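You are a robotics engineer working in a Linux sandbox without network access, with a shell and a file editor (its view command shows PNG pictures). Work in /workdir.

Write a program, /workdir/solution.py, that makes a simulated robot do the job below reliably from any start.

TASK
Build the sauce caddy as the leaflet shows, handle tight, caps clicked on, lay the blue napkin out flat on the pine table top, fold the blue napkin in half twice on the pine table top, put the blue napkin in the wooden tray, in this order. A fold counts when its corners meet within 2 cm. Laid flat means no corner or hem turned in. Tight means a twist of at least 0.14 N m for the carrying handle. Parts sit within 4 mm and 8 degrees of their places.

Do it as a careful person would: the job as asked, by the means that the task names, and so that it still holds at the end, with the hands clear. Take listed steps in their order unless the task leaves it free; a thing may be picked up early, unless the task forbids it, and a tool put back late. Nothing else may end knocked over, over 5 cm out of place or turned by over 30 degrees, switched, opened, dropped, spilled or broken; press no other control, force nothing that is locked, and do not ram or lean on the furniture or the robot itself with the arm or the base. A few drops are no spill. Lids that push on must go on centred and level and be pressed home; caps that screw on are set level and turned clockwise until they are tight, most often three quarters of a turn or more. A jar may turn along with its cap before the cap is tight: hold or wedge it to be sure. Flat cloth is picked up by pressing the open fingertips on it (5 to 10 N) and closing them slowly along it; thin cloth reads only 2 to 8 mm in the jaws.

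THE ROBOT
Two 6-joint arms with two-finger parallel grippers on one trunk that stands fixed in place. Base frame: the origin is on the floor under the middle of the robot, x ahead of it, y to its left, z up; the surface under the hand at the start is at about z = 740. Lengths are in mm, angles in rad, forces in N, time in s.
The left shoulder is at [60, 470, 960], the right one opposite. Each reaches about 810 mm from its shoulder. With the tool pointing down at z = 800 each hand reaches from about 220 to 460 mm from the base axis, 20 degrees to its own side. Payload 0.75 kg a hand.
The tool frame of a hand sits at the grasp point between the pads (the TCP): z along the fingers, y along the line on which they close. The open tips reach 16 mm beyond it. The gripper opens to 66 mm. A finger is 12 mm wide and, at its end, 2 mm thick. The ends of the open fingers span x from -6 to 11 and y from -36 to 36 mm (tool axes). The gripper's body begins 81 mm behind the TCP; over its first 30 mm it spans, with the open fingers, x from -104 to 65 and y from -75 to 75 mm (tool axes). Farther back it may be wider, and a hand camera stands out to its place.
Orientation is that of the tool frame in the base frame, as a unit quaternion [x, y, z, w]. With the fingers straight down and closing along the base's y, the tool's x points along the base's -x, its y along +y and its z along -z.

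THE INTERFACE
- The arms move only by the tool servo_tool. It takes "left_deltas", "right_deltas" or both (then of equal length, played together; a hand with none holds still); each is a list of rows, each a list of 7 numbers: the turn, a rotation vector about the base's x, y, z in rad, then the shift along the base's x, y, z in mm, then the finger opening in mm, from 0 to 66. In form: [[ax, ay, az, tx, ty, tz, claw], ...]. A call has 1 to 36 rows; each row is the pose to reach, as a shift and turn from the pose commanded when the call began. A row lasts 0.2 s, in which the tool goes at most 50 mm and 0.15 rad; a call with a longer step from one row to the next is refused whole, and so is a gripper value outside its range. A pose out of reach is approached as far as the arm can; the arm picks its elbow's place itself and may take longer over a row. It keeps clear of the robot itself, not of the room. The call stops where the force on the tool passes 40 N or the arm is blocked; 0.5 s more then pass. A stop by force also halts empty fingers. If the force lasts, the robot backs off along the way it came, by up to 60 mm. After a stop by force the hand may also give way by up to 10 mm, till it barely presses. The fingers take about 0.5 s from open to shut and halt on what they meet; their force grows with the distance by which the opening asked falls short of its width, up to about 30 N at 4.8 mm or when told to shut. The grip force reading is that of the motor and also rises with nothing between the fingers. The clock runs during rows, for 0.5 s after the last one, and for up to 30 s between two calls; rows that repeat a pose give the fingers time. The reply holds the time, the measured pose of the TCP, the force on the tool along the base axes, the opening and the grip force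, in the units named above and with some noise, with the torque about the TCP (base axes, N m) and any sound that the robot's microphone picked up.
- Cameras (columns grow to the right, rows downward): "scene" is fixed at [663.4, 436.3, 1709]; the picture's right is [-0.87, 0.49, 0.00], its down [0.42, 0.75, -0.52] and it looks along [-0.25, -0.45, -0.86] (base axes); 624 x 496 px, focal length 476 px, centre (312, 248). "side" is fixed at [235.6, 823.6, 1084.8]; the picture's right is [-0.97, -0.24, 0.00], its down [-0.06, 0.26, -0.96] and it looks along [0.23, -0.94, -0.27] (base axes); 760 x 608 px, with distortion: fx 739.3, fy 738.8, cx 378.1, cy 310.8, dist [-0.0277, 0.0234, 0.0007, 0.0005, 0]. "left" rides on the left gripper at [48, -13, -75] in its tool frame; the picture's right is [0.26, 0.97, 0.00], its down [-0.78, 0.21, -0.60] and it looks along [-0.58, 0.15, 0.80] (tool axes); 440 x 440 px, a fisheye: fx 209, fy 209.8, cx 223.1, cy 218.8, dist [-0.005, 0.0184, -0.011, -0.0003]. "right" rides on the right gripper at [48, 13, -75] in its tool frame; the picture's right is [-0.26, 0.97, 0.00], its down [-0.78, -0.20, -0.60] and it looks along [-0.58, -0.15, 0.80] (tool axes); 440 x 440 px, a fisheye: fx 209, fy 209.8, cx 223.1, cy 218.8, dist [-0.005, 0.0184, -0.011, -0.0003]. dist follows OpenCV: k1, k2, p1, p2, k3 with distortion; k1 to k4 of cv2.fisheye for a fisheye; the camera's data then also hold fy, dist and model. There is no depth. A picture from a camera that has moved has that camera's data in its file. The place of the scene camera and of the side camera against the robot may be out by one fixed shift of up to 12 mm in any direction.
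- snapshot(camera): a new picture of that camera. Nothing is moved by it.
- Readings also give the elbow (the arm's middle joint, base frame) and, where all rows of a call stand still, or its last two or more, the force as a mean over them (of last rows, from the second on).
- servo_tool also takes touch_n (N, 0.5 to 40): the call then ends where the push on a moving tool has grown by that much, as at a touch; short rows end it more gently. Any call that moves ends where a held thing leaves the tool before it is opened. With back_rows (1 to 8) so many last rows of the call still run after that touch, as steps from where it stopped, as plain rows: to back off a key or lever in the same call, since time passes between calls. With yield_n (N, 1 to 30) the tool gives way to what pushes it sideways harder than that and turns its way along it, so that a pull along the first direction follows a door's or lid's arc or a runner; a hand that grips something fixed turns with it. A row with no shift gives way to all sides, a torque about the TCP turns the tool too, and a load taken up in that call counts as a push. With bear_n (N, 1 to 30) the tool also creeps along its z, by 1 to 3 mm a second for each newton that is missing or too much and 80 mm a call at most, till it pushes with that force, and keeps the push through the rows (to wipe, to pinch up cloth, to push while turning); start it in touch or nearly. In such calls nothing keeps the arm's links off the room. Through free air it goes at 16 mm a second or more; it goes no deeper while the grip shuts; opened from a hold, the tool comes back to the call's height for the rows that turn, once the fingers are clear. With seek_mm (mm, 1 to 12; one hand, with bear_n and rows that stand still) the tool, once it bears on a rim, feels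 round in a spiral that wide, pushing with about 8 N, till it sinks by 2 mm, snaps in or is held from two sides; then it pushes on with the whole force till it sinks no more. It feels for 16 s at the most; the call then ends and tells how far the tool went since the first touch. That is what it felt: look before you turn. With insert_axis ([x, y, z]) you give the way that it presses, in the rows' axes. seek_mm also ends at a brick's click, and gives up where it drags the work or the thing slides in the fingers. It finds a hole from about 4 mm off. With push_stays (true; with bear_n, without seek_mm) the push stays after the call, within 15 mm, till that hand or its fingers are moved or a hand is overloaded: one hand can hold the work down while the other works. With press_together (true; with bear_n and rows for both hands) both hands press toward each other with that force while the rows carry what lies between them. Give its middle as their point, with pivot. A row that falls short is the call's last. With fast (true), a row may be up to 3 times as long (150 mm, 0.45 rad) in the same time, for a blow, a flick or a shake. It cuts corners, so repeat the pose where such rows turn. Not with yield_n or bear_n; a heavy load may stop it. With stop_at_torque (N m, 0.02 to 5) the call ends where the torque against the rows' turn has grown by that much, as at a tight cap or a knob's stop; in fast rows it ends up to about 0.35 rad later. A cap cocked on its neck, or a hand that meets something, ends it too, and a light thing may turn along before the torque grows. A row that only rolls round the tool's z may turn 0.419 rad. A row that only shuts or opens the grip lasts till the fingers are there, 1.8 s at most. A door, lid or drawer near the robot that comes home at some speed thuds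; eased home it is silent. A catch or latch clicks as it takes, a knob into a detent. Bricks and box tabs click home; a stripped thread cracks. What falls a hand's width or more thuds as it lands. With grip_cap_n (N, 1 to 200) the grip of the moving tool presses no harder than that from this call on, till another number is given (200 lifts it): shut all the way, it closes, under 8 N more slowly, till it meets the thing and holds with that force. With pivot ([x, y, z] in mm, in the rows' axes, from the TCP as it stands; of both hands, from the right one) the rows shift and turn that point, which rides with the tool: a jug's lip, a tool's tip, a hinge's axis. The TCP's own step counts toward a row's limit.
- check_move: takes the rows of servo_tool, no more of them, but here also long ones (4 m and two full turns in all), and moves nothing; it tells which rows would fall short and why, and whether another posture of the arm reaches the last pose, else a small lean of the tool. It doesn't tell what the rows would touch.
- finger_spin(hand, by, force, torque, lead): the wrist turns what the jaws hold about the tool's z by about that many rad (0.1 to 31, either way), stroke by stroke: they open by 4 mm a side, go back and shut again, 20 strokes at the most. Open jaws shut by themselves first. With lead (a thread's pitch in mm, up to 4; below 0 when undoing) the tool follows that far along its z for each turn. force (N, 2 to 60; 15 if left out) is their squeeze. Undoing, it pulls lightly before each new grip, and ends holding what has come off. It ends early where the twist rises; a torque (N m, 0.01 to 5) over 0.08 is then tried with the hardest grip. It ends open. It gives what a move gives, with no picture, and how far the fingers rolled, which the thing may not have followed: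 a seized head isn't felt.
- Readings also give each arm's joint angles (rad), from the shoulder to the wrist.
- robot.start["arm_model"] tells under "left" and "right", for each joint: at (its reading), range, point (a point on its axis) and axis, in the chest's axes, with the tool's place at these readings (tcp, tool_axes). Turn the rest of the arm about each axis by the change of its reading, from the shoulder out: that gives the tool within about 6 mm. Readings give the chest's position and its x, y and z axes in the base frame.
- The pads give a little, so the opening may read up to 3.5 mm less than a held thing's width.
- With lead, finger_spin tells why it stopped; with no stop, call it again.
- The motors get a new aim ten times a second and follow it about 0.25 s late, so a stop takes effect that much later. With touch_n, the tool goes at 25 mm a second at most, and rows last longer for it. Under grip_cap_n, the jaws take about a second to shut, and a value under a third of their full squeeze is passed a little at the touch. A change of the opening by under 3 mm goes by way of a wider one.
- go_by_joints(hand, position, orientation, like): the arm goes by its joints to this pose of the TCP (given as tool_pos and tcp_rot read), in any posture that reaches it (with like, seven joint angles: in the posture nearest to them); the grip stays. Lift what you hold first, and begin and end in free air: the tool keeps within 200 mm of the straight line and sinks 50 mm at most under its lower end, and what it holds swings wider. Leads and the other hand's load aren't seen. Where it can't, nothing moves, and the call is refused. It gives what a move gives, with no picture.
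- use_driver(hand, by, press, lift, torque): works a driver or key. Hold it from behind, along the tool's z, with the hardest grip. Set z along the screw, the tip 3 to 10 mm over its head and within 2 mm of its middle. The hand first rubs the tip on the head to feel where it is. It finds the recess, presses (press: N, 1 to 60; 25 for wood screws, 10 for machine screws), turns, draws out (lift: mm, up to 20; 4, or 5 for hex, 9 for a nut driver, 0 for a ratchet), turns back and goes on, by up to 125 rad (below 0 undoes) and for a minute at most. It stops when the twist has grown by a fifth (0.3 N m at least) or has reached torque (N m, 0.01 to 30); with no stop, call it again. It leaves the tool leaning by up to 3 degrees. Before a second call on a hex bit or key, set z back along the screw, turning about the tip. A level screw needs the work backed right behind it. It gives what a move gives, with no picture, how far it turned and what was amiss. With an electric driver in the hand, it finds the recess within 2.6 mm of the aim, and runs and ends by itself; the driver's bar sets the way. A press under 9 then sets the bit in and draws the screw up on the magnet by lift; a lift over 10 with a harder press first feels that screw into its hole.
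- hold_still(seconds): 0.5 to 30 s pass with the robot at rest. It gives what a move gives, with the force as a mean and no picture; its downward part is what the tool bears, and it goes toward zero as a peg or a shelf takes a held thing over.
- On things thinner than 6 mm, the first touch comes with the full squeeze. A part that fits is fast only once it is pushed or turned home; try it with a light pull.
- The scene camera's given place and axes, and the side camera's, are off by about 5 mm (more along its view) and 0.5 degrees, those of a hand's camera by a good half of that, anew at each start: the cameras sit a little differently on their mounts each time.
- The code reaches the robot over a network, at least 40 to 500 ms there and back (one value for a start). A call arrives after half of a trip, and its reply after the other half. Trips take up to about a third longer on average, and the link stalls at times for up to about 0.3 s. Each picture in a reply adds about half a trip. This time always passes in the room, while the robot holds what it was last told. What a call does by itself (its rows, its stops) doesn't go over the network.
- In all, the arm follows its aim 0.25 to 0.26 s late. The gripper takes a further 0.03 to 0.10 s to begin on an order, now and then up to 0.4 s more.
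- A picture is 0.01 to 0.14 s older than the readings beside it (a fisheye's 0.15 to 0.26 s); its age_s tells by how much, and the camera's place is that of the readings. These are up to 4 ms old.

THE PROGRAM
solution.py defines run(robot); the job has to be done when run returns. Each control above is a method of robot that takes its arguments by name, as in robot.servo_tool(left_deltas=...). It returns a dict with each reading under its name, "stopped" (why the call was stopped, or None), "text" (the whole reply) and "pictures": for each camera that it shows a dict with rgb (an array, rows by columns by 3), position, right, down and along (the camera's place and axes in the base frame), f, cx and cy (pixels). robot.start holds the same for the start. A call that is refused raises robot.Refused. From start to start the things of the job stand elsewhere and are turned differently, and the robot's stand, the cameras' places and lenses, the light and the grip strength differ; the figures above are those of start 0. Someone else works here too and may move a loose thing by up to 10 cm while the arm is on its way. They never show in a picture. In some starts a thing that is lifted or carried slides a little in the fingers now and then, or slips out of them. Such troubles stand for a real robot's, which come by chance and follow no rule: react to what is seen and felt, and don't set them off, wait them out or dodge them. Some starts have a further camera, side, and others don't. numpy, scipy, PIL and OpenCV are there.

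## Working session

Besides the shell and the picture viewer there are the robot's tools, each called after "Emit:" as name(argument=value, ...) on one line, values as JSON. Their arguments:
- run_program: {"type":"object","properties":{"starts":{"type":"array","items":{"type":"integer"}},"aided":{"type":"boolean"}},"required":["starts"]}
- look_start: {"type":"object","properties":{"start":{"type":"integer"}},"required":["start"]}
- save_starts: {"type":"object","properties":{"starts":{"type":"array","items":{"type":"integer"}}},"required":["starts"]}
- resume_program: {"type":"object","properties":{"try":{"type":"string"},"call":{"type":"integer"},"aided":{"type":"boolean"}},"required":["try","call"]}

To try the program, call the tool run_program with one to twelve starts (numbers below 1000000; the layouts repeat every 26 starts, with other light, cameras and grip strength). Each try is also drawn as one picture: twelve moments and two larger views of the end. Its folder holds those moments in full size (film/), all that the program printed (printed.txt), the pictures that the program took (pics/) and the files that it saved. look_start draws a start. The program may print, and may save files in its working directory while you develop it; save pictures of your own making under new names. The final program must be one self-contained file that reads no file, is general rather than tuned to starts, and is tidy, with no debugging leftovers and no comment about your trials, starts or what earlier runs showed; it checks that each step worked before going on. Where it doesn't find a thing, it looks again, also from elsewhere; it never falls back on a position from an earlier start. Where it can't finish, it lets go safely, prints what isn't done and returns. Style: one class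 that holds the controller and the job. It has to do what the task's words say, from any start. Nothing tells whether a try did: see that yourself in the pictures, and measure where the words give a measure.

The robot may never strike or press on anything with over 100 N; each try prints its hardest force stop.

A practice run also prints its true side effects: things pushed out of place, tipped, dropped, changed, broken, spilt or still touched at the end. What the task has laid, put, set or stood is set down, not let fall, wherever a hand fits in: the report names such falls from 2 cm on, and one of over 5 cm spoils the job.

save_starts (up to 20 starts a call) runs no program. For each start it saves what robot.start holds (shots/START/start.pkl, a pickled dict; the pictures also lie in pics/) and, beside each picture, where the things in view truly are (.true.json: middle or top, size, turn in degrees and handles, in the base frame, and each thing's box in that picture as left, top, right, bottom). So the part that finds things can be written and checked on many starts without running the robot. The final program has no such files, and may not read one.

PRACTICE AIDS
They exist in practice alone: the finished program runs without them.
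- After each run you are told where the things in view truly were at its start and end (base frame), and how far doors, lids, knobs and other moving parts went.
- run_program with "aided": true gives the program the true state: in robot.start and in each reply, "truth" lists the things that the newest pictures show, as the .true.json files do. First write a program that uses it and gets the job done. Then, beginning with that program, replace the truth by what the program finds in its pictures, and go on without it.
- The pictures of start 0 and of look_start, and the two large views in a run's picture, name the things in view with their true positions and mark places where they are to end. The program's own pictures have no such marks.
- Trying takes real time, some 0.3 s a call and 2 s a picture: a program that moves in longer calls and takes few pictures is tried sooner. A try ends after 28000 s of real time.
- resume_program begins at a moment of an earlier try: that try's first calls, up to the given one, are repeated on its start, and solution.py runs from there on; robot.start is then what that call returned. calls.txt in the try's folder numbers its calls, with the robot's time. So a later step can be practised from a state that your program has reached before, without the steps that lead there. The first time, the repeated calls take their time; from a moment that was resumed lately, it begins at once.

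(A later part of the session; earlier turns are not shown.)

```bash
cd /workdir/dev; cat f1.py f2.py hooks.py; python3 f1.py 093; python3 f2.py 093; ls ../runs/093_start34 ../runs/093_start34/* | head -60
```

```text
"""fold 1 details, y mirrored so that + is inward; relative to the still corner"""
import sys,glob,re,numpy as np
f=lambda a:' '.join('(%s)'%','.join('%d'%x for x in p) for p in np.round(np.atleast_2d(a)))
for r in sys.argv[1:]:
 for d in sorted(glob.glob(f'/workdir/runs/{int(r):03d}_start*'),key=lambda d:int(d.split('start')[1])):
    step='';o=['','']
    for l in open(d+'/log.txt'):
        if m:=re.search(r'STEP (\w+)',l):
            step=m[1];ix=np.argsort(C[:,0]);near=sorted(ix[:2],key=lambda i:-C[i,1]);far=sorted(ix[2:],key=lambda i:-C[i,1]);V=C;o=['','']
        elif m:=re.search(r'^(\d+) .*(?:HANG|NAP) (\w+) (\[\[.*?\]\])',l):
            C=np.array(eval(m[3]),float);t=re.search(r'tips \[(.*?)\] \[(.*?)\].* g (.*)',l)
            if step=='fold_across' and t:
                for k,s in enumerate((-1,1)):
                    T=np.array(t[k+1].split(),float);O=C[near[k]]*(1,1,0)+(0,0,740);M=(1,s,1)
                    if m[2]=='held':o[k]+=' bite'+f(((V[far[k]]-T)*(1,-s,1))[:2])
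                    if m[2]=='down':o[k]+=' T'+f((T-O)*M)
                    if m[2] in('down','open','wiped','off','smoothed'):o[k]+=' '+m[2]+f((C[far[k]]-O)*M)
            if step=='fold_across' and m[2]=='view' and 'off' in o[0]:
                for k in(0,1):print(d[15:17],d[23:],'LR'[k],o[k],'z1',C[near[k],2]-740)
                o=['','']
"""fold 2 details: corners as [still low, still top, moved (was top), moved (was low)]"""
import sys,glob,re,numpy as np
f=lambda a:' '.join('(%s)'%','.join('%d'%x for x in p) for p in np.round(np.atleast_2d(a)))
for r in sys.argv[1:]:
 for d in sorted(glob.glob(f'/workdir/runs/{int(r):03d}_start*'),key=lambda d:int(d.split('start')[1])):
    step='';order=None
    for l in open(d+'/log.txt'):
        if m:=re.search(r'STEP (\w+)',l):
            step=m[1]
            if step=='fold_across':low=set(np.argsort(C[:,0])[:2])
            if step=='fold_along':print('==',d[14:],l.split()[-1])
        elif m:=re.search(r'^(\d+) .*(?:HANG|NAP) (\w+) (\[\[.*?\]\])',l):
            C=np.array(eval(m[3]),float);t=re.search(r'tips \[(.*?)\] \[(.*?)\].* g (.*)',l)
            if step=='fold_along' and m[2]!='swivelled':
                if order is None:
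                    ix=np.argsort(C[:,0]);order=sorted(ix[:2],key=lambda i:i not in low)+sorted(ix[2:],key=lambda i:i in low);O=C[order[0]]*(1,1,0)+(0,0,740)
                if m[2] in('view','held','up','down','open','off') and (m[2]!='view' or norm>100):print('  ',m[2].ljust(5),f(C[order]-O),t and '| '+f(np.array([t[1].split(),t[2].split()],float)-O)+' g'+t[3] or '')
            norm=np.ptp(C[:,0])
        elif step=='fold_along' and (m:=re.search(r"(LANDED|SHUT) {'left': (\[.*?\])|(AIM left.*?)dip",l)):print('      ',m[3] or m[1]+m[2],end='\n' if m[1]=='SHUT' else '')
np.set_printoptions(precision=2,suppress=True,linewidth=200)
TNAME={'caddy':'sauce caddy','salt':'salt shaker','handle':'carrying handle','tray':'wooden tray','table':'pine table top','leaflet':'leaflet',**{f'{c} bottle':f'{c} squeeze bottle' for c in SAUCES},**{f'{c} cap':f'{c} nozzle cap' for c in SAUCES}}
class DevJob(Job):
    logfile='log.txt'
    def __init__(s,robot):
        s.T={t['name']:t for t in robot.start.get('truth',[])};s.views=[]
        super().__init__(robot)
    def say(s,*a):
        with open(s.logfile,'a') as f: print('%d t%.0f'%(s.robot.n,s.reading['t']),*a,file=f)
    def dump(s):
        return {k:v for k,v in vars(s).items() if k not in('robot','reading','views','things','arms','logfile') and not callable(v)}|dict(
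          things={n:{k:(v.name if k=='base' and v else v) for k,v in vars(t).items() if k not in('pose','unknowns')} for n,t in s.things.items()},
          arms={h:{k:(v.name if k=='load' and v else v) for k,v in vars(a).items()} for h,a in s.arms.items()})
    @classmethod
    def restore(c,robot,run,n):
        f=open(f'/workdir/runs/{run}/states.pkl','rb')
        while True:
            m,d=pickle.load(f)
            if m==n:break
        s=c.__new__(c);s.robot=robot;robot.n=n;s.reading=dict(robot.start);vars(s).update(d)
        s.things={k:Record(**{'fall':0.,**t}) for k,t in d['things'].items()};s.arms={h:Record(**a) for h,a in d['arms'].items()}
        for t in s.things.values():t.base=s.things.get(t.base)
        for a in s.arms.values():a.load=s.things.get(a.load)
        return s
    def keep(s):
        if s.logfile=='log.txt':
            with open('states.pkl','ab') as f:pickle.dump((s.robot.n,s.dump()),f)
    def call(s,control,**k):
        s.keep()
        r=super().call(control,**k)
        s.T.update({t['name']:t for t in r.get('truth',[])})
        x=[l.replace('; the commanded pose is now the measured one','')[:150] for l in r['text'].split('\n') if l and not l.startswith(('left_','right_','chest','t:','stops so far','left joints','right joints'))]
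        if control!='snapshot' and (x or r['stopped']): s.say('  <',control,{a:b for a,b in k.items() if 'deltas' not in a and a!='insert_axis'},'STOP' if r['stopped'] else '',x)
        return r
    def truth(s,name): return s.T.get(TNAME.get(name,name))
    def tr(s,name):
        t=s.truth(name)
        return t and '[T %s z%s tilt %s yaw %s]'%(t['centre'][:2],t['foot_top_z'],t.get('tilt'),t['yaw'])
    def measure(s,views,thing,*a,**k):
        p=thing.pos;r=super().measure(views,thing,*a,**k)
        if len(views)<6 and k.get('reaches')!=(12,7,4,2) and not(len(a)>2 and a[2][0]==5):s.say('  measure',thing.name,thing.pos.round(1),'d',(thing.pos-p).round(1),'axis',np.degrees(thing.rot[:2,2]).round(1),'share %.2f'%r,s.tr(thing.name) or '')
        return r
    def settle(s,hand,pose,*a,**k):
        n=s.robot.n;r=super().settle(hand,pose,*a,**k);p,R=s.tool(hand)
        s.say('  settle',s.robot.n-n,(p-pose[0]).round(1),np.degrees(turn_vector(R@pose[1].T)).round(1));return r
    def press(s,hand,*a,**k):
        p=s.tool(hand)[0];r=super().press(hand,*a,**k);L=s.arms[hand].load
        s.say('  press',a,k,'moved',(s.tool(hand)[0]-p).round(1),'F',s.reading[hand+'_ft_force'],'gap',s.gap(hand),'load-seat',(L.pos-s.seat(L)[0]).round(1) if L is not None and L.base is not None else '');return r
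def _short(x):
    if isinstance(x,Record):return getattr(x,'name','rec')
    if isinstance(x,np.ndarray):return str(x.round(1).tolist()) if x.size<13 and x.shape!=(3,3) else 'arr'
    if isinstance(x,(list,tuple)):return '('+','.join(map(_short,x[:6]))+')'
    if isinstance(x,dict):return '{'+','.join(f'{k}:{_short(v)}' for k,v in x.items())+'}'
    if isinstance(x,float):return '%.2f'%x
    return getattr(x,'__name__',str(x))
def _trace(name):
    import functools
    def f(s,*a,**k):
        s.say('>',name,_short(a));r=getattr(Job,name)(s,*a,**k)
        if r is not None:s.say('=',name,_short(r),'gaps',s.gap('left'),s.gap('right'))
        return r
    if hasattr(Job,name):setattr(DevJob,name,functools.wraps(getattr(Job,name))(f))
for _n in open('/workdir/dev/traced.txt').read().split():_trace(_n)
def pairs(t):
    C=np.array(t['own_corners']);return [(f'{a}{b}',int(round(norm(C[a]-C[b])))) for a in range(4) for b in range(a) if norm(C[a]-C[b])<70]
def _draw(s,tag,vs,o,marks=()):
    t=s.truth('blue napkin');c=np.array([420.,0,TABLE+2]) if o is None else (o.min(0)+o.max(0))/2
    s.say('NAP',tag,*([np.array(t['own_corners']).astype(int).tolist(),'open',round(100*t.get('lies_open',0)),t.get('top_z'),pairs(t)] if t else []))
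    P=grid(c,220,220,1).reshape(441,441,3).transpose(1,0,2)[::-1,::-1]
    acc=0;W=0
    for v in vs:
        px=project(v,P);w=(sample(v.free,px)*(sample(np.maximum(v.maps['cloth'],v.maps['bare']),px)+.01)*v.focal[0]/norm(P-v.pos)*abs(unit(P-v.pos)[...,2]))**8+1e-25
        acc=acc+w[...,None]*sample(v.smooth,px)/s.cameras[v.name].pine*(200,160,105);W=W+w[...,None]
    im=np.ascontiguousarray((255*np.clip(acc/W,0,1)**.8).astype(np.uint8)[...,::-1])
    uv=lambda p:(220-(np.asarray(p,float)-c)[...,1::-1])
    if o is not None:
        dots(im,uv(o[::4]),1,(0,255,255),4)
        K=corners_of(o);s.say('   area %.0f'%area(o)**.5,[(*k.pos[:2].astype(int).tolist(),int(np.degrees(k.angle)),int(k.blunt)) for k in K])
        for k in K:dots(im,uv(k.pos),1,(0,160,0),20)
    if t:
        for i,p in enumerate(t['own_corners']):dots(im,uv(p),1,(0,0,255),14);cv2.putText(im,str(i),tuple((uv(p)+4).astype(int).tolist()),0,.45,(0,0,255))
    for m in marks:dots(im,uv(m),1,(255,255,255),24)
    cv2.putText(im,f'{s.robot.n} {tag} {c[:2].astype(int)}',(3,14),0,.5,(0,0,0))
    if s.logfile=='log.txt':cv2.imwrite('top_%04d.png'%s.robot.n,im)
    return im
DevJob.draw=_draw
def dots(im,uv,sc,col,r=7):
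    for u in np.reshape(uv,(-1,2)):
        if np.abs(u).max()<2000:cv2.circle(im,tuple((((u+.5)*sc-.5)*8).astype(int).tolist()),r,col,-1,cv2.LINE_AA,3)
def _hang(s,tag):
    s.look('side' if 'side' in s.cameras else 'scene');t=s.truth('blue napkin')
    s.say('HANG',tag,*([np.array(t['own_corners']).astype(int).tolist(),pairs(t)] if t else []),'tips',s.fingertips('left').round(),s.fingertips('right').round(),'span %.1f'%norm(s.fingertips('left')-s.fingertips('right')),'Fy',s.reading['left_ft_force'][1],s.reading['right_ft_force'][1],'g',s.gap('left'),s.gap('right'))
DevJob.hang=_hang
def _hang2(s,tag):
    _hang(s,tag)
    if tag=='off':s.look('left');s.say('CLOSE',['left'])
DevJob.hang=_hang2
93 8 L  bite(9,20) T(36,28,26) down(38,23,39) open(27,10,36) wiped(44,-4,11) off(50,-4,13) z1 1.0
93 8 R  bite(6,7) T(32,17,28) down(32,20,16) open(32,11,16) wiped(22,-1,4) off(23,5,10) z1 6.0
93 34 L  bite(16,23) T(46,14,38) down(43,18,44) open(9,3,2) wiped(9,3,2) off(2,0,2) z1 1.0
93 34 R  bite(14,18) T(30,31,39) down(25,36,46) open(0,4,7) wiped(0,4,7) off(2,-4,4) z1 5.0
93 60 L  bite(20,19) T(35,31,26) down(35,33,29) open(35,21,23) wiped(28,23,22) off(18,23,21) z1 2.0
93 60 R  bite(18,25) T(27,21,26) down(31,18,25) open(24,3,33) wiped(28,7,33) off(28,18,31) z1 9.0
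93 86 L  bite(10,20) T(49,22,38) down(52,14,52) open(11,-6,1) wiped(11,-6,1) off(4,-5,1) z1 1.0
93 86 R  bite(14,16) T(37,26,36) down(37,25,36) open(-9,0,6) wiped(-9,0,6) off(-11,1,6) z1 7.0
93 112 L  bite(10,20) T(16,30,26) down(19,25,27) open(14,30,30) wiped(44,15,16) off(49,14,12) z1 1.0
93 112 R  bite(5,20) T(40,11,27) down(39,9,28) open(47,-1,19) wiped(47,-1,19) off(56,-1,19) z1 1.0
93 138 L  bite(12,18) T(42,22,37) down(45,20,54) open(61,0,23) wiped(61,0,23) off(62,7,20) z1 1.0
93 138 R  bite(15,17) T(38,28,39) down(39,25,57) open(31,10,41) wiped(20,8,38) off(4,7,5) z1 1.0
93 164 L  bite(16,17) T(33,26,26) down(31,29,24) open(45,19,21) wiped(50,13,19) off(53,12,17) z1 3.0
93 164 R  bite(19,16) T(37,24,26) down(33,27,18) open(52,15,26) wiped(52,15,26) off(56,5,21) z1 4.0
93 190 L  bite(13,19) T(35,31,38) down(33,35,45) open(24,16,12) wiped(24,16,12) off(11,8,10) z1 3.0
93 190 R  bite(14,20) T(39,25,38) down(37,26,37) open(21,1,19) wiped(21,1,19) off(13,-6,13) z1 1.0
93 216 L  bite(14,21) T(40,16,27) down(38,20,29) open(48,13,14) wiped(51,7,5) off(52,7,4) z1 5.0
93 216 R  bite(24,16) T(15,-1,25) down(12,0,23) open(23,-9,32) wiped(26,-11,32) off(38,-17,4) z1 1.0
93 242 L  bite(9,23) T(40,31,39) down(40,29,46) open(25,13,10) wiped(25,13,10) off(14,2,8) z1 4.0
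93 242 R  bite(14,20) T(40,29,38) down(38,31,35) open(13,8,12) wiped(13,8,12) off(9,1,9) z1 1.0
93 268 L  bite(15,16) T(42,18,25) down(40,23,31) open(33,8,28) wiped(29,7,26) off(15,5,16) z1 2.0
93 268 R  bite(18,23) T(38,23,26) down(35,21,26) open(34,16,40) wiped(32,15,40) off(33,-1,3) z1 2.0
93 294 L  bite(16,16) T(26,21,39) down(23,24,49) open(-4,0,14) wiped(-4,0,14) off(1,0,9) z1 6.0
93 294 R  bite(15,22) T(47,25,38) down(47,24,58) open(19,2,5) wiped(19,2,5) off(18,-1,6) z1 5.0
== 093_start8 A
   view  (0,0,6) (3,-23,11) (290,-51,13) (290,1,1) 
       AIM left [-0.6  1.2  0. ] -0.4        LANDED[2.5, -1.5, 0.4, 0.063]       SHUT[-3.7, -12.3, 1.0, 0.189]
   held  (11,-2,7) (15,-25,10) (291,-56,18) (291,-5,1) | (274,-24,14) (290,-94,9) g1.7 1.9
   up    (15,2,7) (16,-21,10) (130,-67,121) (202,-52,42) | (140,-31,115) (151,-100,120) g1.6 1.9
   down  (14,3,5) (18,-19,15) (20,-55,27) (77,-18,26) | (51,-30,30) (35,-101,30) g1.4 1.9
   open  (14,3,5) (18,-18,16) (7,-57,6) (57,-17,9) | (51,-30,30) (34,-102,27) g30.1 30.2
   off   (9,-3,5) (10,-26,15) (2,-70,6) (49,-24,5) | (27,-4,80) (16,-731,308) g55.8 56.5
== 093_start34 B
   view  (0,0,5) (-4,-1,4) (289,-5,2) (288,-2,1) 
       AIM left [1.6 3.8 0. ] -3.9        LANDED[1.6, -2.1, 0.7, 0.079]       SHUT[-2.8, -13.5, 0.7, 0.109]
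   held  (12,-4,5) (8,-5,4) (271,-27,14) (269,-25,15) | (271,-26,14) (274,-124,9) g2.4 1.9
   up    (11,-4,5) (6,-6,3) (144,-35,117) (144,-31,118) | (144,-31,118) (148,-128,120) g2.4 1.7
   down  (12,-3,5) (6,-5,3) (48,-39,41) (50,-36,43) | (50,-35,41) (49,-134,40) g2.4 1.7
   open  (12,-4,5) (6,-5,3) (13,-26,15) (22,-23,7) | (50,-33,39) (49,-135,38) g30.6 30.0
   off   (-10,8,4) (-16,6,3) (-8,-14,13) (-3,0,5) | (15,-8,83) (10,-742,303) g55.8 56.4
== 093_start60 A
   view  (0,0,9) (18,-29,31) (262,-9,22) (288,12,2) 
       AIM left [0.5 2.9 0. ] -2.5        LANDED[2.2, -0.5, 0.2, 0.065]       SHUT[-3.0, -12.7, 0.1, 0.195]
   held  (11,-7,9) (30,-36,31) (262,-6,5) (267,-10,8) | (265,-8,7) (271,-115,13) g1.6 2.0
   up    (7,-7,9) (26,-37,31) (131,-113,17) (136,-26,117) | (135,-23,115) (140,-127,118) g1.6 1.6
   down  (7,-7,9) (27,-39,30) (111,-119,10) (41,-36,34) | (41,-33,32) (39,-141,29) g1.6 1.6
   open  (7,-7,9) (24,-41,29) (112,-119,10) (31,-30,38) | (43,-36,31) (38,-142,27) g30.2 29.6
   off   (-28,-51,9) (-12,-75,32) (88,-158,9) (-13,-64,31) | (13,-9,78) (8,-732,305) g56.3 55.8
   view  (-28,-51,9) (-12,-75,32) (88,-158,9) (-13,-64,31) 
== 093_start86 B
   view  (0,0,7) (3,11,6) (293,1,1) (287,7,1) 
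       AIM left [-0.2  0.9  0. ] -0.5        LANDED[2.7, -0.2, 0.5, 0.079]       SHUT[0.4, -10.5, 0.4, 0.111]
   held  (10,-7,7) (14,5,6) (272,-19,15) (291,0,1) | (276,-19,16) (279,-117,9) g1.6 1.6
   up    (10,-7,7) (13,4,6) (142,-22,116) (170,-50,1) | (146,-21,116) (149,-118,119) g1.6 1.6
   down  (10,-7,7) (13,4,6) (47,-28,41) (147,-52,13) | (51,-26,40) (53,-125,40) g1.6 1.3
   open  (10,-7,7) (13,4,6) (24,-19,14) (147,-52,14) | (49,-26,39) (51,-126,38) g30.5 30.3
   off   (-1,-17,4) (2,-5,4) (14,-29,14) (133,-67,11) | (19,-2,81) (11,-730,304) g56.2 55.9
   view  (-1,-17,4) (2,-5,4) (14,-29,14) (133,-67,11) 
== 093_start112 A
   view  (0,0,1) (4,-54,19) (272,-64,10) (280,-12,1) 
       AIM left [1.8 0.8 0. ] -1.8        LANDED[3.3, -0.1, 1.0, 0.064]       SHUT[-0.8, -8.7, 0.7, 0.191]
   held  (7,-5,1) (12,-60,19) (279,-72,13) (262,-33,11) | (264,-32,13) (262,-135,10) g1.5 2.2
   up    (8,-3,1) (11,-58,19) (63,-103,60) (133,-37,114) | (135,-36,116) (132,-136,119) g1.5 2.2
   down  (9,-3,1) (11,-61,17) (10,-107,3) (38,-34,29) | (40,-33,30) (28,-135,28) g1.5 2.2
   open  (9,-2,1) (10,-60,16) (10,-107,2) (21,-29,17) | (40,-34,29) (29,-134,28) g29.7 30.4
   off   (9,-8,1) (0,-69,13) (-1,-117,2) (12,-45,15) | (16,-5,80) (6,-745,302) g56.2 55.8
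== 093_start138 B
   view  (0,0,1) (8,-3,5) (281,-64,16) (289,1,1) 
       AIM left [1.8 5.2 0. ] -4.9        LANDED[1.2, 0.3, 0.8, 0.078]       SHUT[-1.4, -8.5, 0.2, 0.104]
   held  (11,-8,1) (19,-11,5) (280,-80,31) (267,-22,18) | (268,-22,15) (275,-123,6) g1.8 2.1
   up    (13,-5,1) (20,-9,5) (101,-135,21) (145,-31,119) | (144,-31,116) (143,-133,118) g1.8 2.2
   down  (13,-5,1) (21,-9,5) (66,-145,7) (51,-41,43) | (51,-40,39) (39,-140,42) g1.8 2.3
   open  (13,-5,1) (21,-9,5) (67,-145,6) (30,-23,10) | (50,-40,38) (38,-140,40) g30.4 29.6
   off   (10,0,1) (16,-5,5) (65,-142,6) (22,-15,4) | (19,-11,79) (8,-741,304) g56.4 55.6
== 093_start164 A
   view  (0,0,5) (2,-57,21) (271,-57,16) (285,-4,4) 
       AIM left [4.6 2.7 0. ] -5.0        LANDED[2.7, -0.4, 0.4, 0.063]       SHUT[-0.8, -10.6, 0.1, 0.188]
   held  (13,-8,5) (19,-64,21) (281,-68,15) (267,-26,16) | (269,-26,13) (277,-127,8) g1.5 2.2
   up    (15,-6,4) (16,-62,21) (127,-130,32) (136,-35,119) | (137,-35,115) (141,-134,119) g1.5 2.2
   down  (15,-5,4) (17,-62,22) (79,-130,9) (48,-38,33) | (49,-38,29) (41,-138,30) g1.5 2.2
   open  (15,-5,4) (13,-66,15) (78,-130,6) (19,-28,7) | (49,-39,28) (42,-137,30) g29.8 29.6
   off   (17,-6,4) (13,-66,14) (80,-130,6) (18,-23,6) | (22,-14,79) (7,-742,305) g55.9 56.3
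== 093_start190 B
   view  (0,0,1) (-6,-13,13) (282,-4,11) (289,8,4) 
       AIM left [7.  9.1 0. ] -11.5        LANDED[0.3, -2.0, 0.7, 0.081]       SHUT[-2.9, -15.8, 0.9, 0.11]
   held  (14,-8,1) (10,-21,13) (270,-19,30) (269,-17,28) | (270,-20,15) (278,-114,7) g2.2 2.4
   up    (11,-8,1) (6,-21,13) (145,-23,130) (146,-23,128) | (145,-27,116) (153,-124,122) g2.2 2.4
   down  (11,-8,1) (6,-21,13) (51,-39,55) (51,-40,54) | (50,-42,40) (57,-137,44) g2.2 2.4
   open  (11,-7,1) (5,-20,12) (4,-42,6) (10,-27,9) | (50,-42,40) (57,-138,43) g30.0 29.6
   off   (-22,-47,1) (-28,-60,11) (-30,-82,6) (-24,-66,9) | (14,-17,79) (13,-744,303) g56.0 56.0
== 093_start216 A
   view  (0,0,1) (-19,-35,4) (250,-6,4) (259,46,5) 
       AIM left [2.  3.5 0. ] -4.0        LANDED[-0.0, 1.2, 0.6, 0.061]       SHUT[-3.6, -11.2, 0.3, 0.199]
   held  (12,-3,1) (-7,-39,4) (261,-16,7) (245,22,22) | (240,27,14) (253,-79,9) g1.7 1.8
   up    (15,-3,1) (-7,-38,4) (110,-101,25) (117,-3,132) | (117,3,121) (131,-97,123) g1.7 1.8
   down  (15,-3,1) (-7,-37,4) (89,-100,8) (22,-18,42) | (26,-12,30) (27,-118,29) g1.7 1.8
   open  (15,-2,1) (-10,-37,3) (90,-101,8) (-3,-11,6) | (25,-13,29) (26,-118,26) g29.9 30.4
   off   (18,-1,1) (-9,-38,2) (93,-100,6) (-4,-1,6) | (-6,8,79) (-5,-703,304) g55.9 55.8
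   view  (18,-1,1) (-9,-38,2) (93,-100,6) (-4,-1,6) 
== 093_start242 B
   view  (0,0,1) (0,-9,9) (291,-17,8) (292,0,4) 
       AIM left [1.4 4.1 0. ] -3.9        LANDED[1.5, 1.1, 0.9, 0.077]       SHUT[-1.3, -5.9, 0.7, 0.098]
   held  (9,0,1) (10,-8,9) (279,-27,16) (270,-18,22) | (274,-23,17) (281,-121,8) g2.0 1.9
   up    (10,1,1) (10,-6,9) (146,-41,122) (148,-28,125) | (149,-33,121) (149,-130,118) g2.0 1.9
   down  (10,2,1) (10,-6,10) (43,-38,42) (50,-28,45) | (50,-31,41) (46,-130,40) g2.0 1.9
   open  (10,2,1) (10,-6,9) (15,-33,11) (72,-17,10) | (50,-30,39) (45,-131,38) g30.0 30.0
   off   (11,-1,1) (11,-9,9) (14,-35,11) (70,-20,8) | (21,-6,83) (13,-747,306) g56.2 56.0
== 093_start268 A
   view  (0,0,2) (-4,-31,3) (278,-25,17) (285,-8,4) 
       AIM left [1.4 5.3 0. ] -4.8        LANDED[2.8, -2.1, 0.4, 0.059]       SHUT[-3.1, -15.6, 0.3, 0.189]
   held  (7,-3,2) (4,-34,3) (284,-42,14) (263,-30,6) | (266,-28,5) (275,-113,8) g1.5 2.0
   up    (7,-1,2) (2,-31,3) (101,-120,27) (136,-35,116) | (136,-35,116) (137,-121,117) g1.5 1.9
   down  (7,0,2) (2,-31,4) (54,-112,6) (37,-39,28) | (36,-38,27) (22,-123,30) g1.5 1.9
   open  (7,0,3) (2,-31,4) (55,-112,7) (27,-29,31) | (36,-38,27) (22,-124,28) g30.4 30.6
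   off   (-17,25,3) (-20,-9,3) (37,-86,5) (-13,14,9) | (13,-11,81) (5,-737,304) g55.8 56.2
== 093_start294 B
   view  (0,0,5) (2,-18,6) (290,-9,9) (290,-8,6) 
       AIM left [0.6 7.4 0. ] -5.8        LANDED[-1.6, 1.1, 0.5, 0.08]       SHUT[-4.9, -6.9, 0.6, 0.105]
   held  (9,0,5) (11,-18,6) (268,-25,31) (271,-28,24) | (271,-28,16) (279,-131,8) g2.3 2.1
   up    (9,0,5) (10,-17,6) (150,-28,131) (150,-36,125) | (151,-35,117) (148,-134,118) g2.3 2.1
   down  (8,0,5) (10,-17,6) (55,-23,55) (52,-30,49) | (55,-28,40) (55,-132,40) g2.6 2.1
   open  (8,0,5) (8,-18,5) (8,-17,7) (24,-21,9) | (55,-26,38) (55,-133,38) g30.0 30.4
   off   (-8,-23,4) (-8,-41,5) (-8,-40,6) (5,-43,8) | (17,-2,79) (17,-744,306) g55.9 56.4
../runs/093_start34/calls.txt
../runs/093_start34/film.png
../runs/093_start34/log.txt
../runs/093_start34/printed.txt
../runs/093_start34/rec.pkl
../runs/093_start34/solution.py
../runs/093_start34/states.pkl
../runs/093_start34/top_0072.png
../runs/093_start34/top_0094.png
../runs/093_start34/top_0119.png
../runs/093_start34/top_0153.png
../runs/093_start34/top_0194.png
../runs/093_start34/top_0226.png
../runs/093_start34/top_0230.png
../runs/093_start34/top_0275.png
../runs/093_start34/top_0288.png
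../runs/093_start34/top_0339.png

../runs/093_start34:
calls.txt
film
film.png
log.txt
pics
printed.txt
rec.pkl
solution.py
states.pkl
top_0072.png
top_0094.png
top_0119.png
top_0153.png
top_0194.png
top_0226.png
top_0230.png
top_0275.png
top_0288.png
top_0339.png

../runs/093_start34/film:
00_0s.png
01_60s.png
02_98s.png
03_134s.png
04_180s.png
05_245s.png
06_329s.png
07_438s.png
08_524s.png
09_591s.png
10_628s.png
11_690s.png

../runs/093_start34/pics:
000_left.json
000_left.png
000_right.json
000_right.png
000_scene.json
000_scene.png
```

```bash
cd /workdir/dev; for s in 138 242 34 8 294 190; do grep -E "HANG off|NAP view" ../runs/093_start$s/log.txt | tail -5 | cut -c1-150; ls ../runs/093_start$s/pics | tail -12 | tr '\n' ' '; echo; done; cat fv.py tv.py
```

```text
255 t518 HANG off [[290, -168, 745], [320, 110, 760], [258, 117, 741], [286, -175, 741]] [('21', 65), ('30', 9)] tips [268. 112. 820.] [ 301. -162.  8
262 t529 NAP view [[290, -168, 745], [320, 110, 760], [258, 117, 741], [286, -175, 741]] open 50 761.0 [('21', 65), ('30', 9)]
275 t559 NAP view [[283, 140, 745], [556, 79, 756], [564, 144, 741], [275, 143, 741]] open 50 761.0 [('21', 67), ('30', 9)]
321 t652 HANG off [[291, 138, 745], [340, 1, 746], [297, 128, 744], [285, 143, 741]] [('20', 12), ('30', 9), ('32', 19)] tips [294. 132. 819.] [ 283. 
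327 t659 NAP view [[291, 138, 745], [340, 1, 746], [297, 128, 744], [285, 143, 741]] open 28 762.0 [('20', 12), ('30', 9), ('32', 19)]
356_side.json 356_side.png 359_side.json 359_side.png 360_left.json 360_left.png 363_scene.json 363_scene.png 364_left.json 364_left.png 365_right.json 365_right.png 
218 t511 HANG off [[305, -170, 749], [296, -171, 741], [270, 124, 744], [284, 122, 748]] [('10', 12), ('32', 15)] tips [283. 114. 820.] [ 308. -165.  
224 t521 NAP view [[305, -170, 749], [296, -171, 741], [270, 124, 744], [284, 122, 748]] open 51 754.0 [('10', 12), ('32', 15)]
237 t556 NAP view [[270, 137, 749], [270, 146, 741], [562, 146, 744], [561, 129, 748]] open 50 756.0 [('10', 12), ('32', 17)]
281 t657 HANG off [[281, 137, 749], [281, 145, 741], [340, 126, 748], [284, 111, 751]] [('10', 11), ('20', 60), ('21', 62), ('30', 26), ('31', 36), ('
286 t663 NAP view [[281, 137, 749], [281, 145, 741], [340, 126, 748], [284, 111, 751]] open 26 771.0 [('10', 11), ('20', 60), ('21', 62), ('30', 26), 
318_side.json 318_side.png 321_side.json 321_side.png 322_left.json 322_left.png 325_scene.json 325_scene.png 326_left.json 326_left.png 327_right.json 327_right.png 
270 t554 HANG off [[305, -188, 744], [303, -184, 745], [251, 102, 741], [253, 102, 742]] [('10', 5), ('32', 2)] tips [269.  95. 822.] [ 308. -175.  82
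275 t560 NAP view [[305, -188, 744], [303, -184, 745], [251, 102, 741], [253, 102, 742]] open 51 753.0 [('10', 5), ('32', 2)]
288 t591 NAP view [[268, 142, 744], [272, 143, 745], [560, 141, 741], [561, 138, 742]] open 50 753.0 [('10', 4), ('32', 3)]
334 t684 HANG off [[256, 149, 743], [262, 151, 744], [269, 143, 745], [264, 129, 753]] [('10', 6), ('20', 14), ('21', 11), ('30', 24), ('31', 24), ('3
339 t689 NAP view [[256, 149, 743], [262, 151, 744], [269, 143, 745], [264, 129, 753]] open 26 756.0 [('10', 6), ('20', 14), ('21', 11), ('30', 24), (
370_side.json 370_side.png 373_side.json 373_side.png 374_left.json 374_left.png 376_scene.json 376_scene.png 377_left.json 377_left.png 378_right.json 378_right.png 
278 t571 HANG off [[336, -203, 750], [313, -208, 746], [287, 83, 741], [337, 87, 753]] [('10', 24), ('32', 52)] tips [304.  75. 819.] [ 330. -202.  81
285 t581 NAP view [[336, -203, 750], [313, -208, 746], [287, 83, 741], [337, 87, 753]] open 45 756.0 [('10', 24), ('32', 52)]
298 t610 NAP view [[272, 111, 751], [269, 134, 746], [559, 135, 741], [559, 83, 753]] open 44 756.0 [('10', 24), ('32', 53)]
342 t698 HANG off [[279, 108, 755], [278, 131, 745], [318, 110, 745], [271, 64, 746]] [('10', 25), ('20', 40), ('21', 45), ('30', 46), ('31', 67), ('3
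347 t703 NAP view [[279, 108, 755], [278, 131, 745], [318, 110, 745], [271, 64, 746]] open 24 761.0 [('10', 25), ('20', 40), ('21', 45), ('30', 46), (
377_side.json 377_side.png 380_side.json 380_side.png 381_left.json 381_left.png 383_scene.json 383_scene.png 384_left.json 384_left.png 385_right.json 385_right.png 
243 t509 HANG off [[245, -155, 745], [261, 137, 746], [262, 137, 749], [263, -156, 746]] [('21', 3), ('30', 18)] tips [272. 134. 818.] [ 261. -147.  8
249 t518 NAP view [[245, -155, 745], [261, 137, 746], [262, 137, 749], [263, -156, 746]] open 51 755.0 [('21', 3), ('30', 18)]
262 t547 NAP view [[269, 147, 745], [559, 139, 746], [559, 138, 749], [271, 129, 746]] open 51 755.0 [('21', 3), ('30', 18)]
306 t632 HANG off [[261, 124, 744], [274, 104, 748], [261, 107, 746], [261, 106, 745]] [('10', 24), ('20', 17), ('21', 13), ('30', 18), ('31', 13), ('
312 t639 NAP view [[261, 124, 744], [274, 104, 748], [261, 107, 746], [261, 106, 745]] open 26 766.0 [('10', 24), ('20', 17), ('21', 13), ('30', 18), 
341_side.json 341_side.png 344_side.json 344_side.png 345_left.json 345_left.png 348_scene.json 348_scene.png 349_left.json 349_left.png 350_right.json 350_right.png 
231 t455 HANG off [[293, -152, 753], [280, -146, 741], [269, 146, 743], [280, 138, 750]] [('10', 19), ('32', 15)] tips [283. 142. 824.] [ 292. -140.  
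237 t464 NAP view [[293, -152, 753], [280, -146, 741], [269, 146, 743], [280, 138, 750]] open 51 754.0 [('10', 19), ('32', 15)]
250 t493 NAP view [[265, 132, 753], [271, 145, 741], [560, 153, 744], [553, 141, 751]] open 50 755.0 [('10', 19), ('32', 16)]
300 t586 HANG off [[243, 85, 751], [249, 98, 741], [247, 79, 749], [241, 63, 746]] [('10', 17), ('20', 7), ('21', 21), ('30', 23), ('31', 36), ('32', 
306 t593 NAP view [[243, 85, 751], [249, 98, 741], [247, 79, 749], [241, 63, 746]] open 27 767.0 [('10', 17), ('20', 7), ('21', 21), ('30', 23), ('31'
334_side.json 334_side.png 337_side.json 337_side.png 338_left.json 338_left.png 342_scene.json 342_scene.png 343_left.json 343_left.png 344_right.json 344_right.png 
"""fv.py run size cols start:from:to ... : zoomed side/scene pictures at HANG moments"""
from replay import *
import re
ims=[];sz=int(sys.argv[2]);cols=int(sys.argv[3])
for a in sys.argv[4:]:
    s,lo,hi=(a.split(':')+[0,9999])[:3] if ':' not in a else a.split(':')
    d=f'/workdir/runs/{int(sys.argv[1]):03d}_start{s}';L=records(d);first=pickle.load(open(d+'/states.pkl','rb'))[0]
    for l in open(d+'/log.txt'):
        if (m:=re.search(r'^(\d+) .*HANG (\w+) (\[\[.*?\]\])',l)) and int(lo)<=int(m[1])<=int(hi) and m[2] not in os.environ.get('SKIP','').split():
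            p=list(dec(L[int(m[1])-first][2])['pictures'].values())[0];C=np.array(eval(m[3]),float)
            c=(C.min(0)+C.max(0))/2;c[2]=min(max(c[2],760),1000);c[0]=max(c[0],335) if c[1]>-230 else c[0];v=c-p['position'];z=v@p['along']
            u=np.array([p['cx'],p['cy']])+p['f']*np.array([v@p['right'],v@p['down']])/z;k=sz/(float(os.environ.get('MM',330))*p['f']/z)
            im=cv2.warpAffine(p['rgb'][...,::-1],np.array([[k,0,sz/2-k*u[0]],[0,k,sz*.3-k*u[1]]]),(sz,int(sz*.6)),flags=cv2.INTER_CUBIC)
            cv2.putText(im,f'{s}:{m[1]} {m[2]}',(2,11),0,.4,(0,0,255));ims.append(im)
ims+=[0*ims[0]]*(-len(ims)%cols)
cv2.imwrite('/workdir/v/a.png',np.vstack([np.hstack(ims[i:i+cols]) for i in range(0,len(ims),cols)]))
"""tv.py run size n [starts]: last n top views per start"""
import sys,glob,cv2,numpy as np
sz=int(sys.argv[2]);n=int(sys.argv[3]);rows=[]
for d in sorted(glob.glob(f'/workdir/runs/{int(sys.argv[1]):03d}_start*'),key=lambda d:int(d.split('start')[1])):
    s=d.split('start')[1]
    if sys.argv[4:] and s not in sys.argv[4:]:continue
    T=[cv2.resize(cv2.imread(f)[30:-30,30:-30],(sz,sz),interpolation=cv2.INTER_AREA) for f in sorted(glob.glob(d+'/top_*.png'))][-n:]
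    T+=[0*T[0]]*(n-len(T));r=np.hstack(T);cv2.putText(r,s,(2,12),0,.45,(0,0,200));rows.append(r)
cv2.imwrite('/workdir/v/a.png',np.vstack(rows))
```

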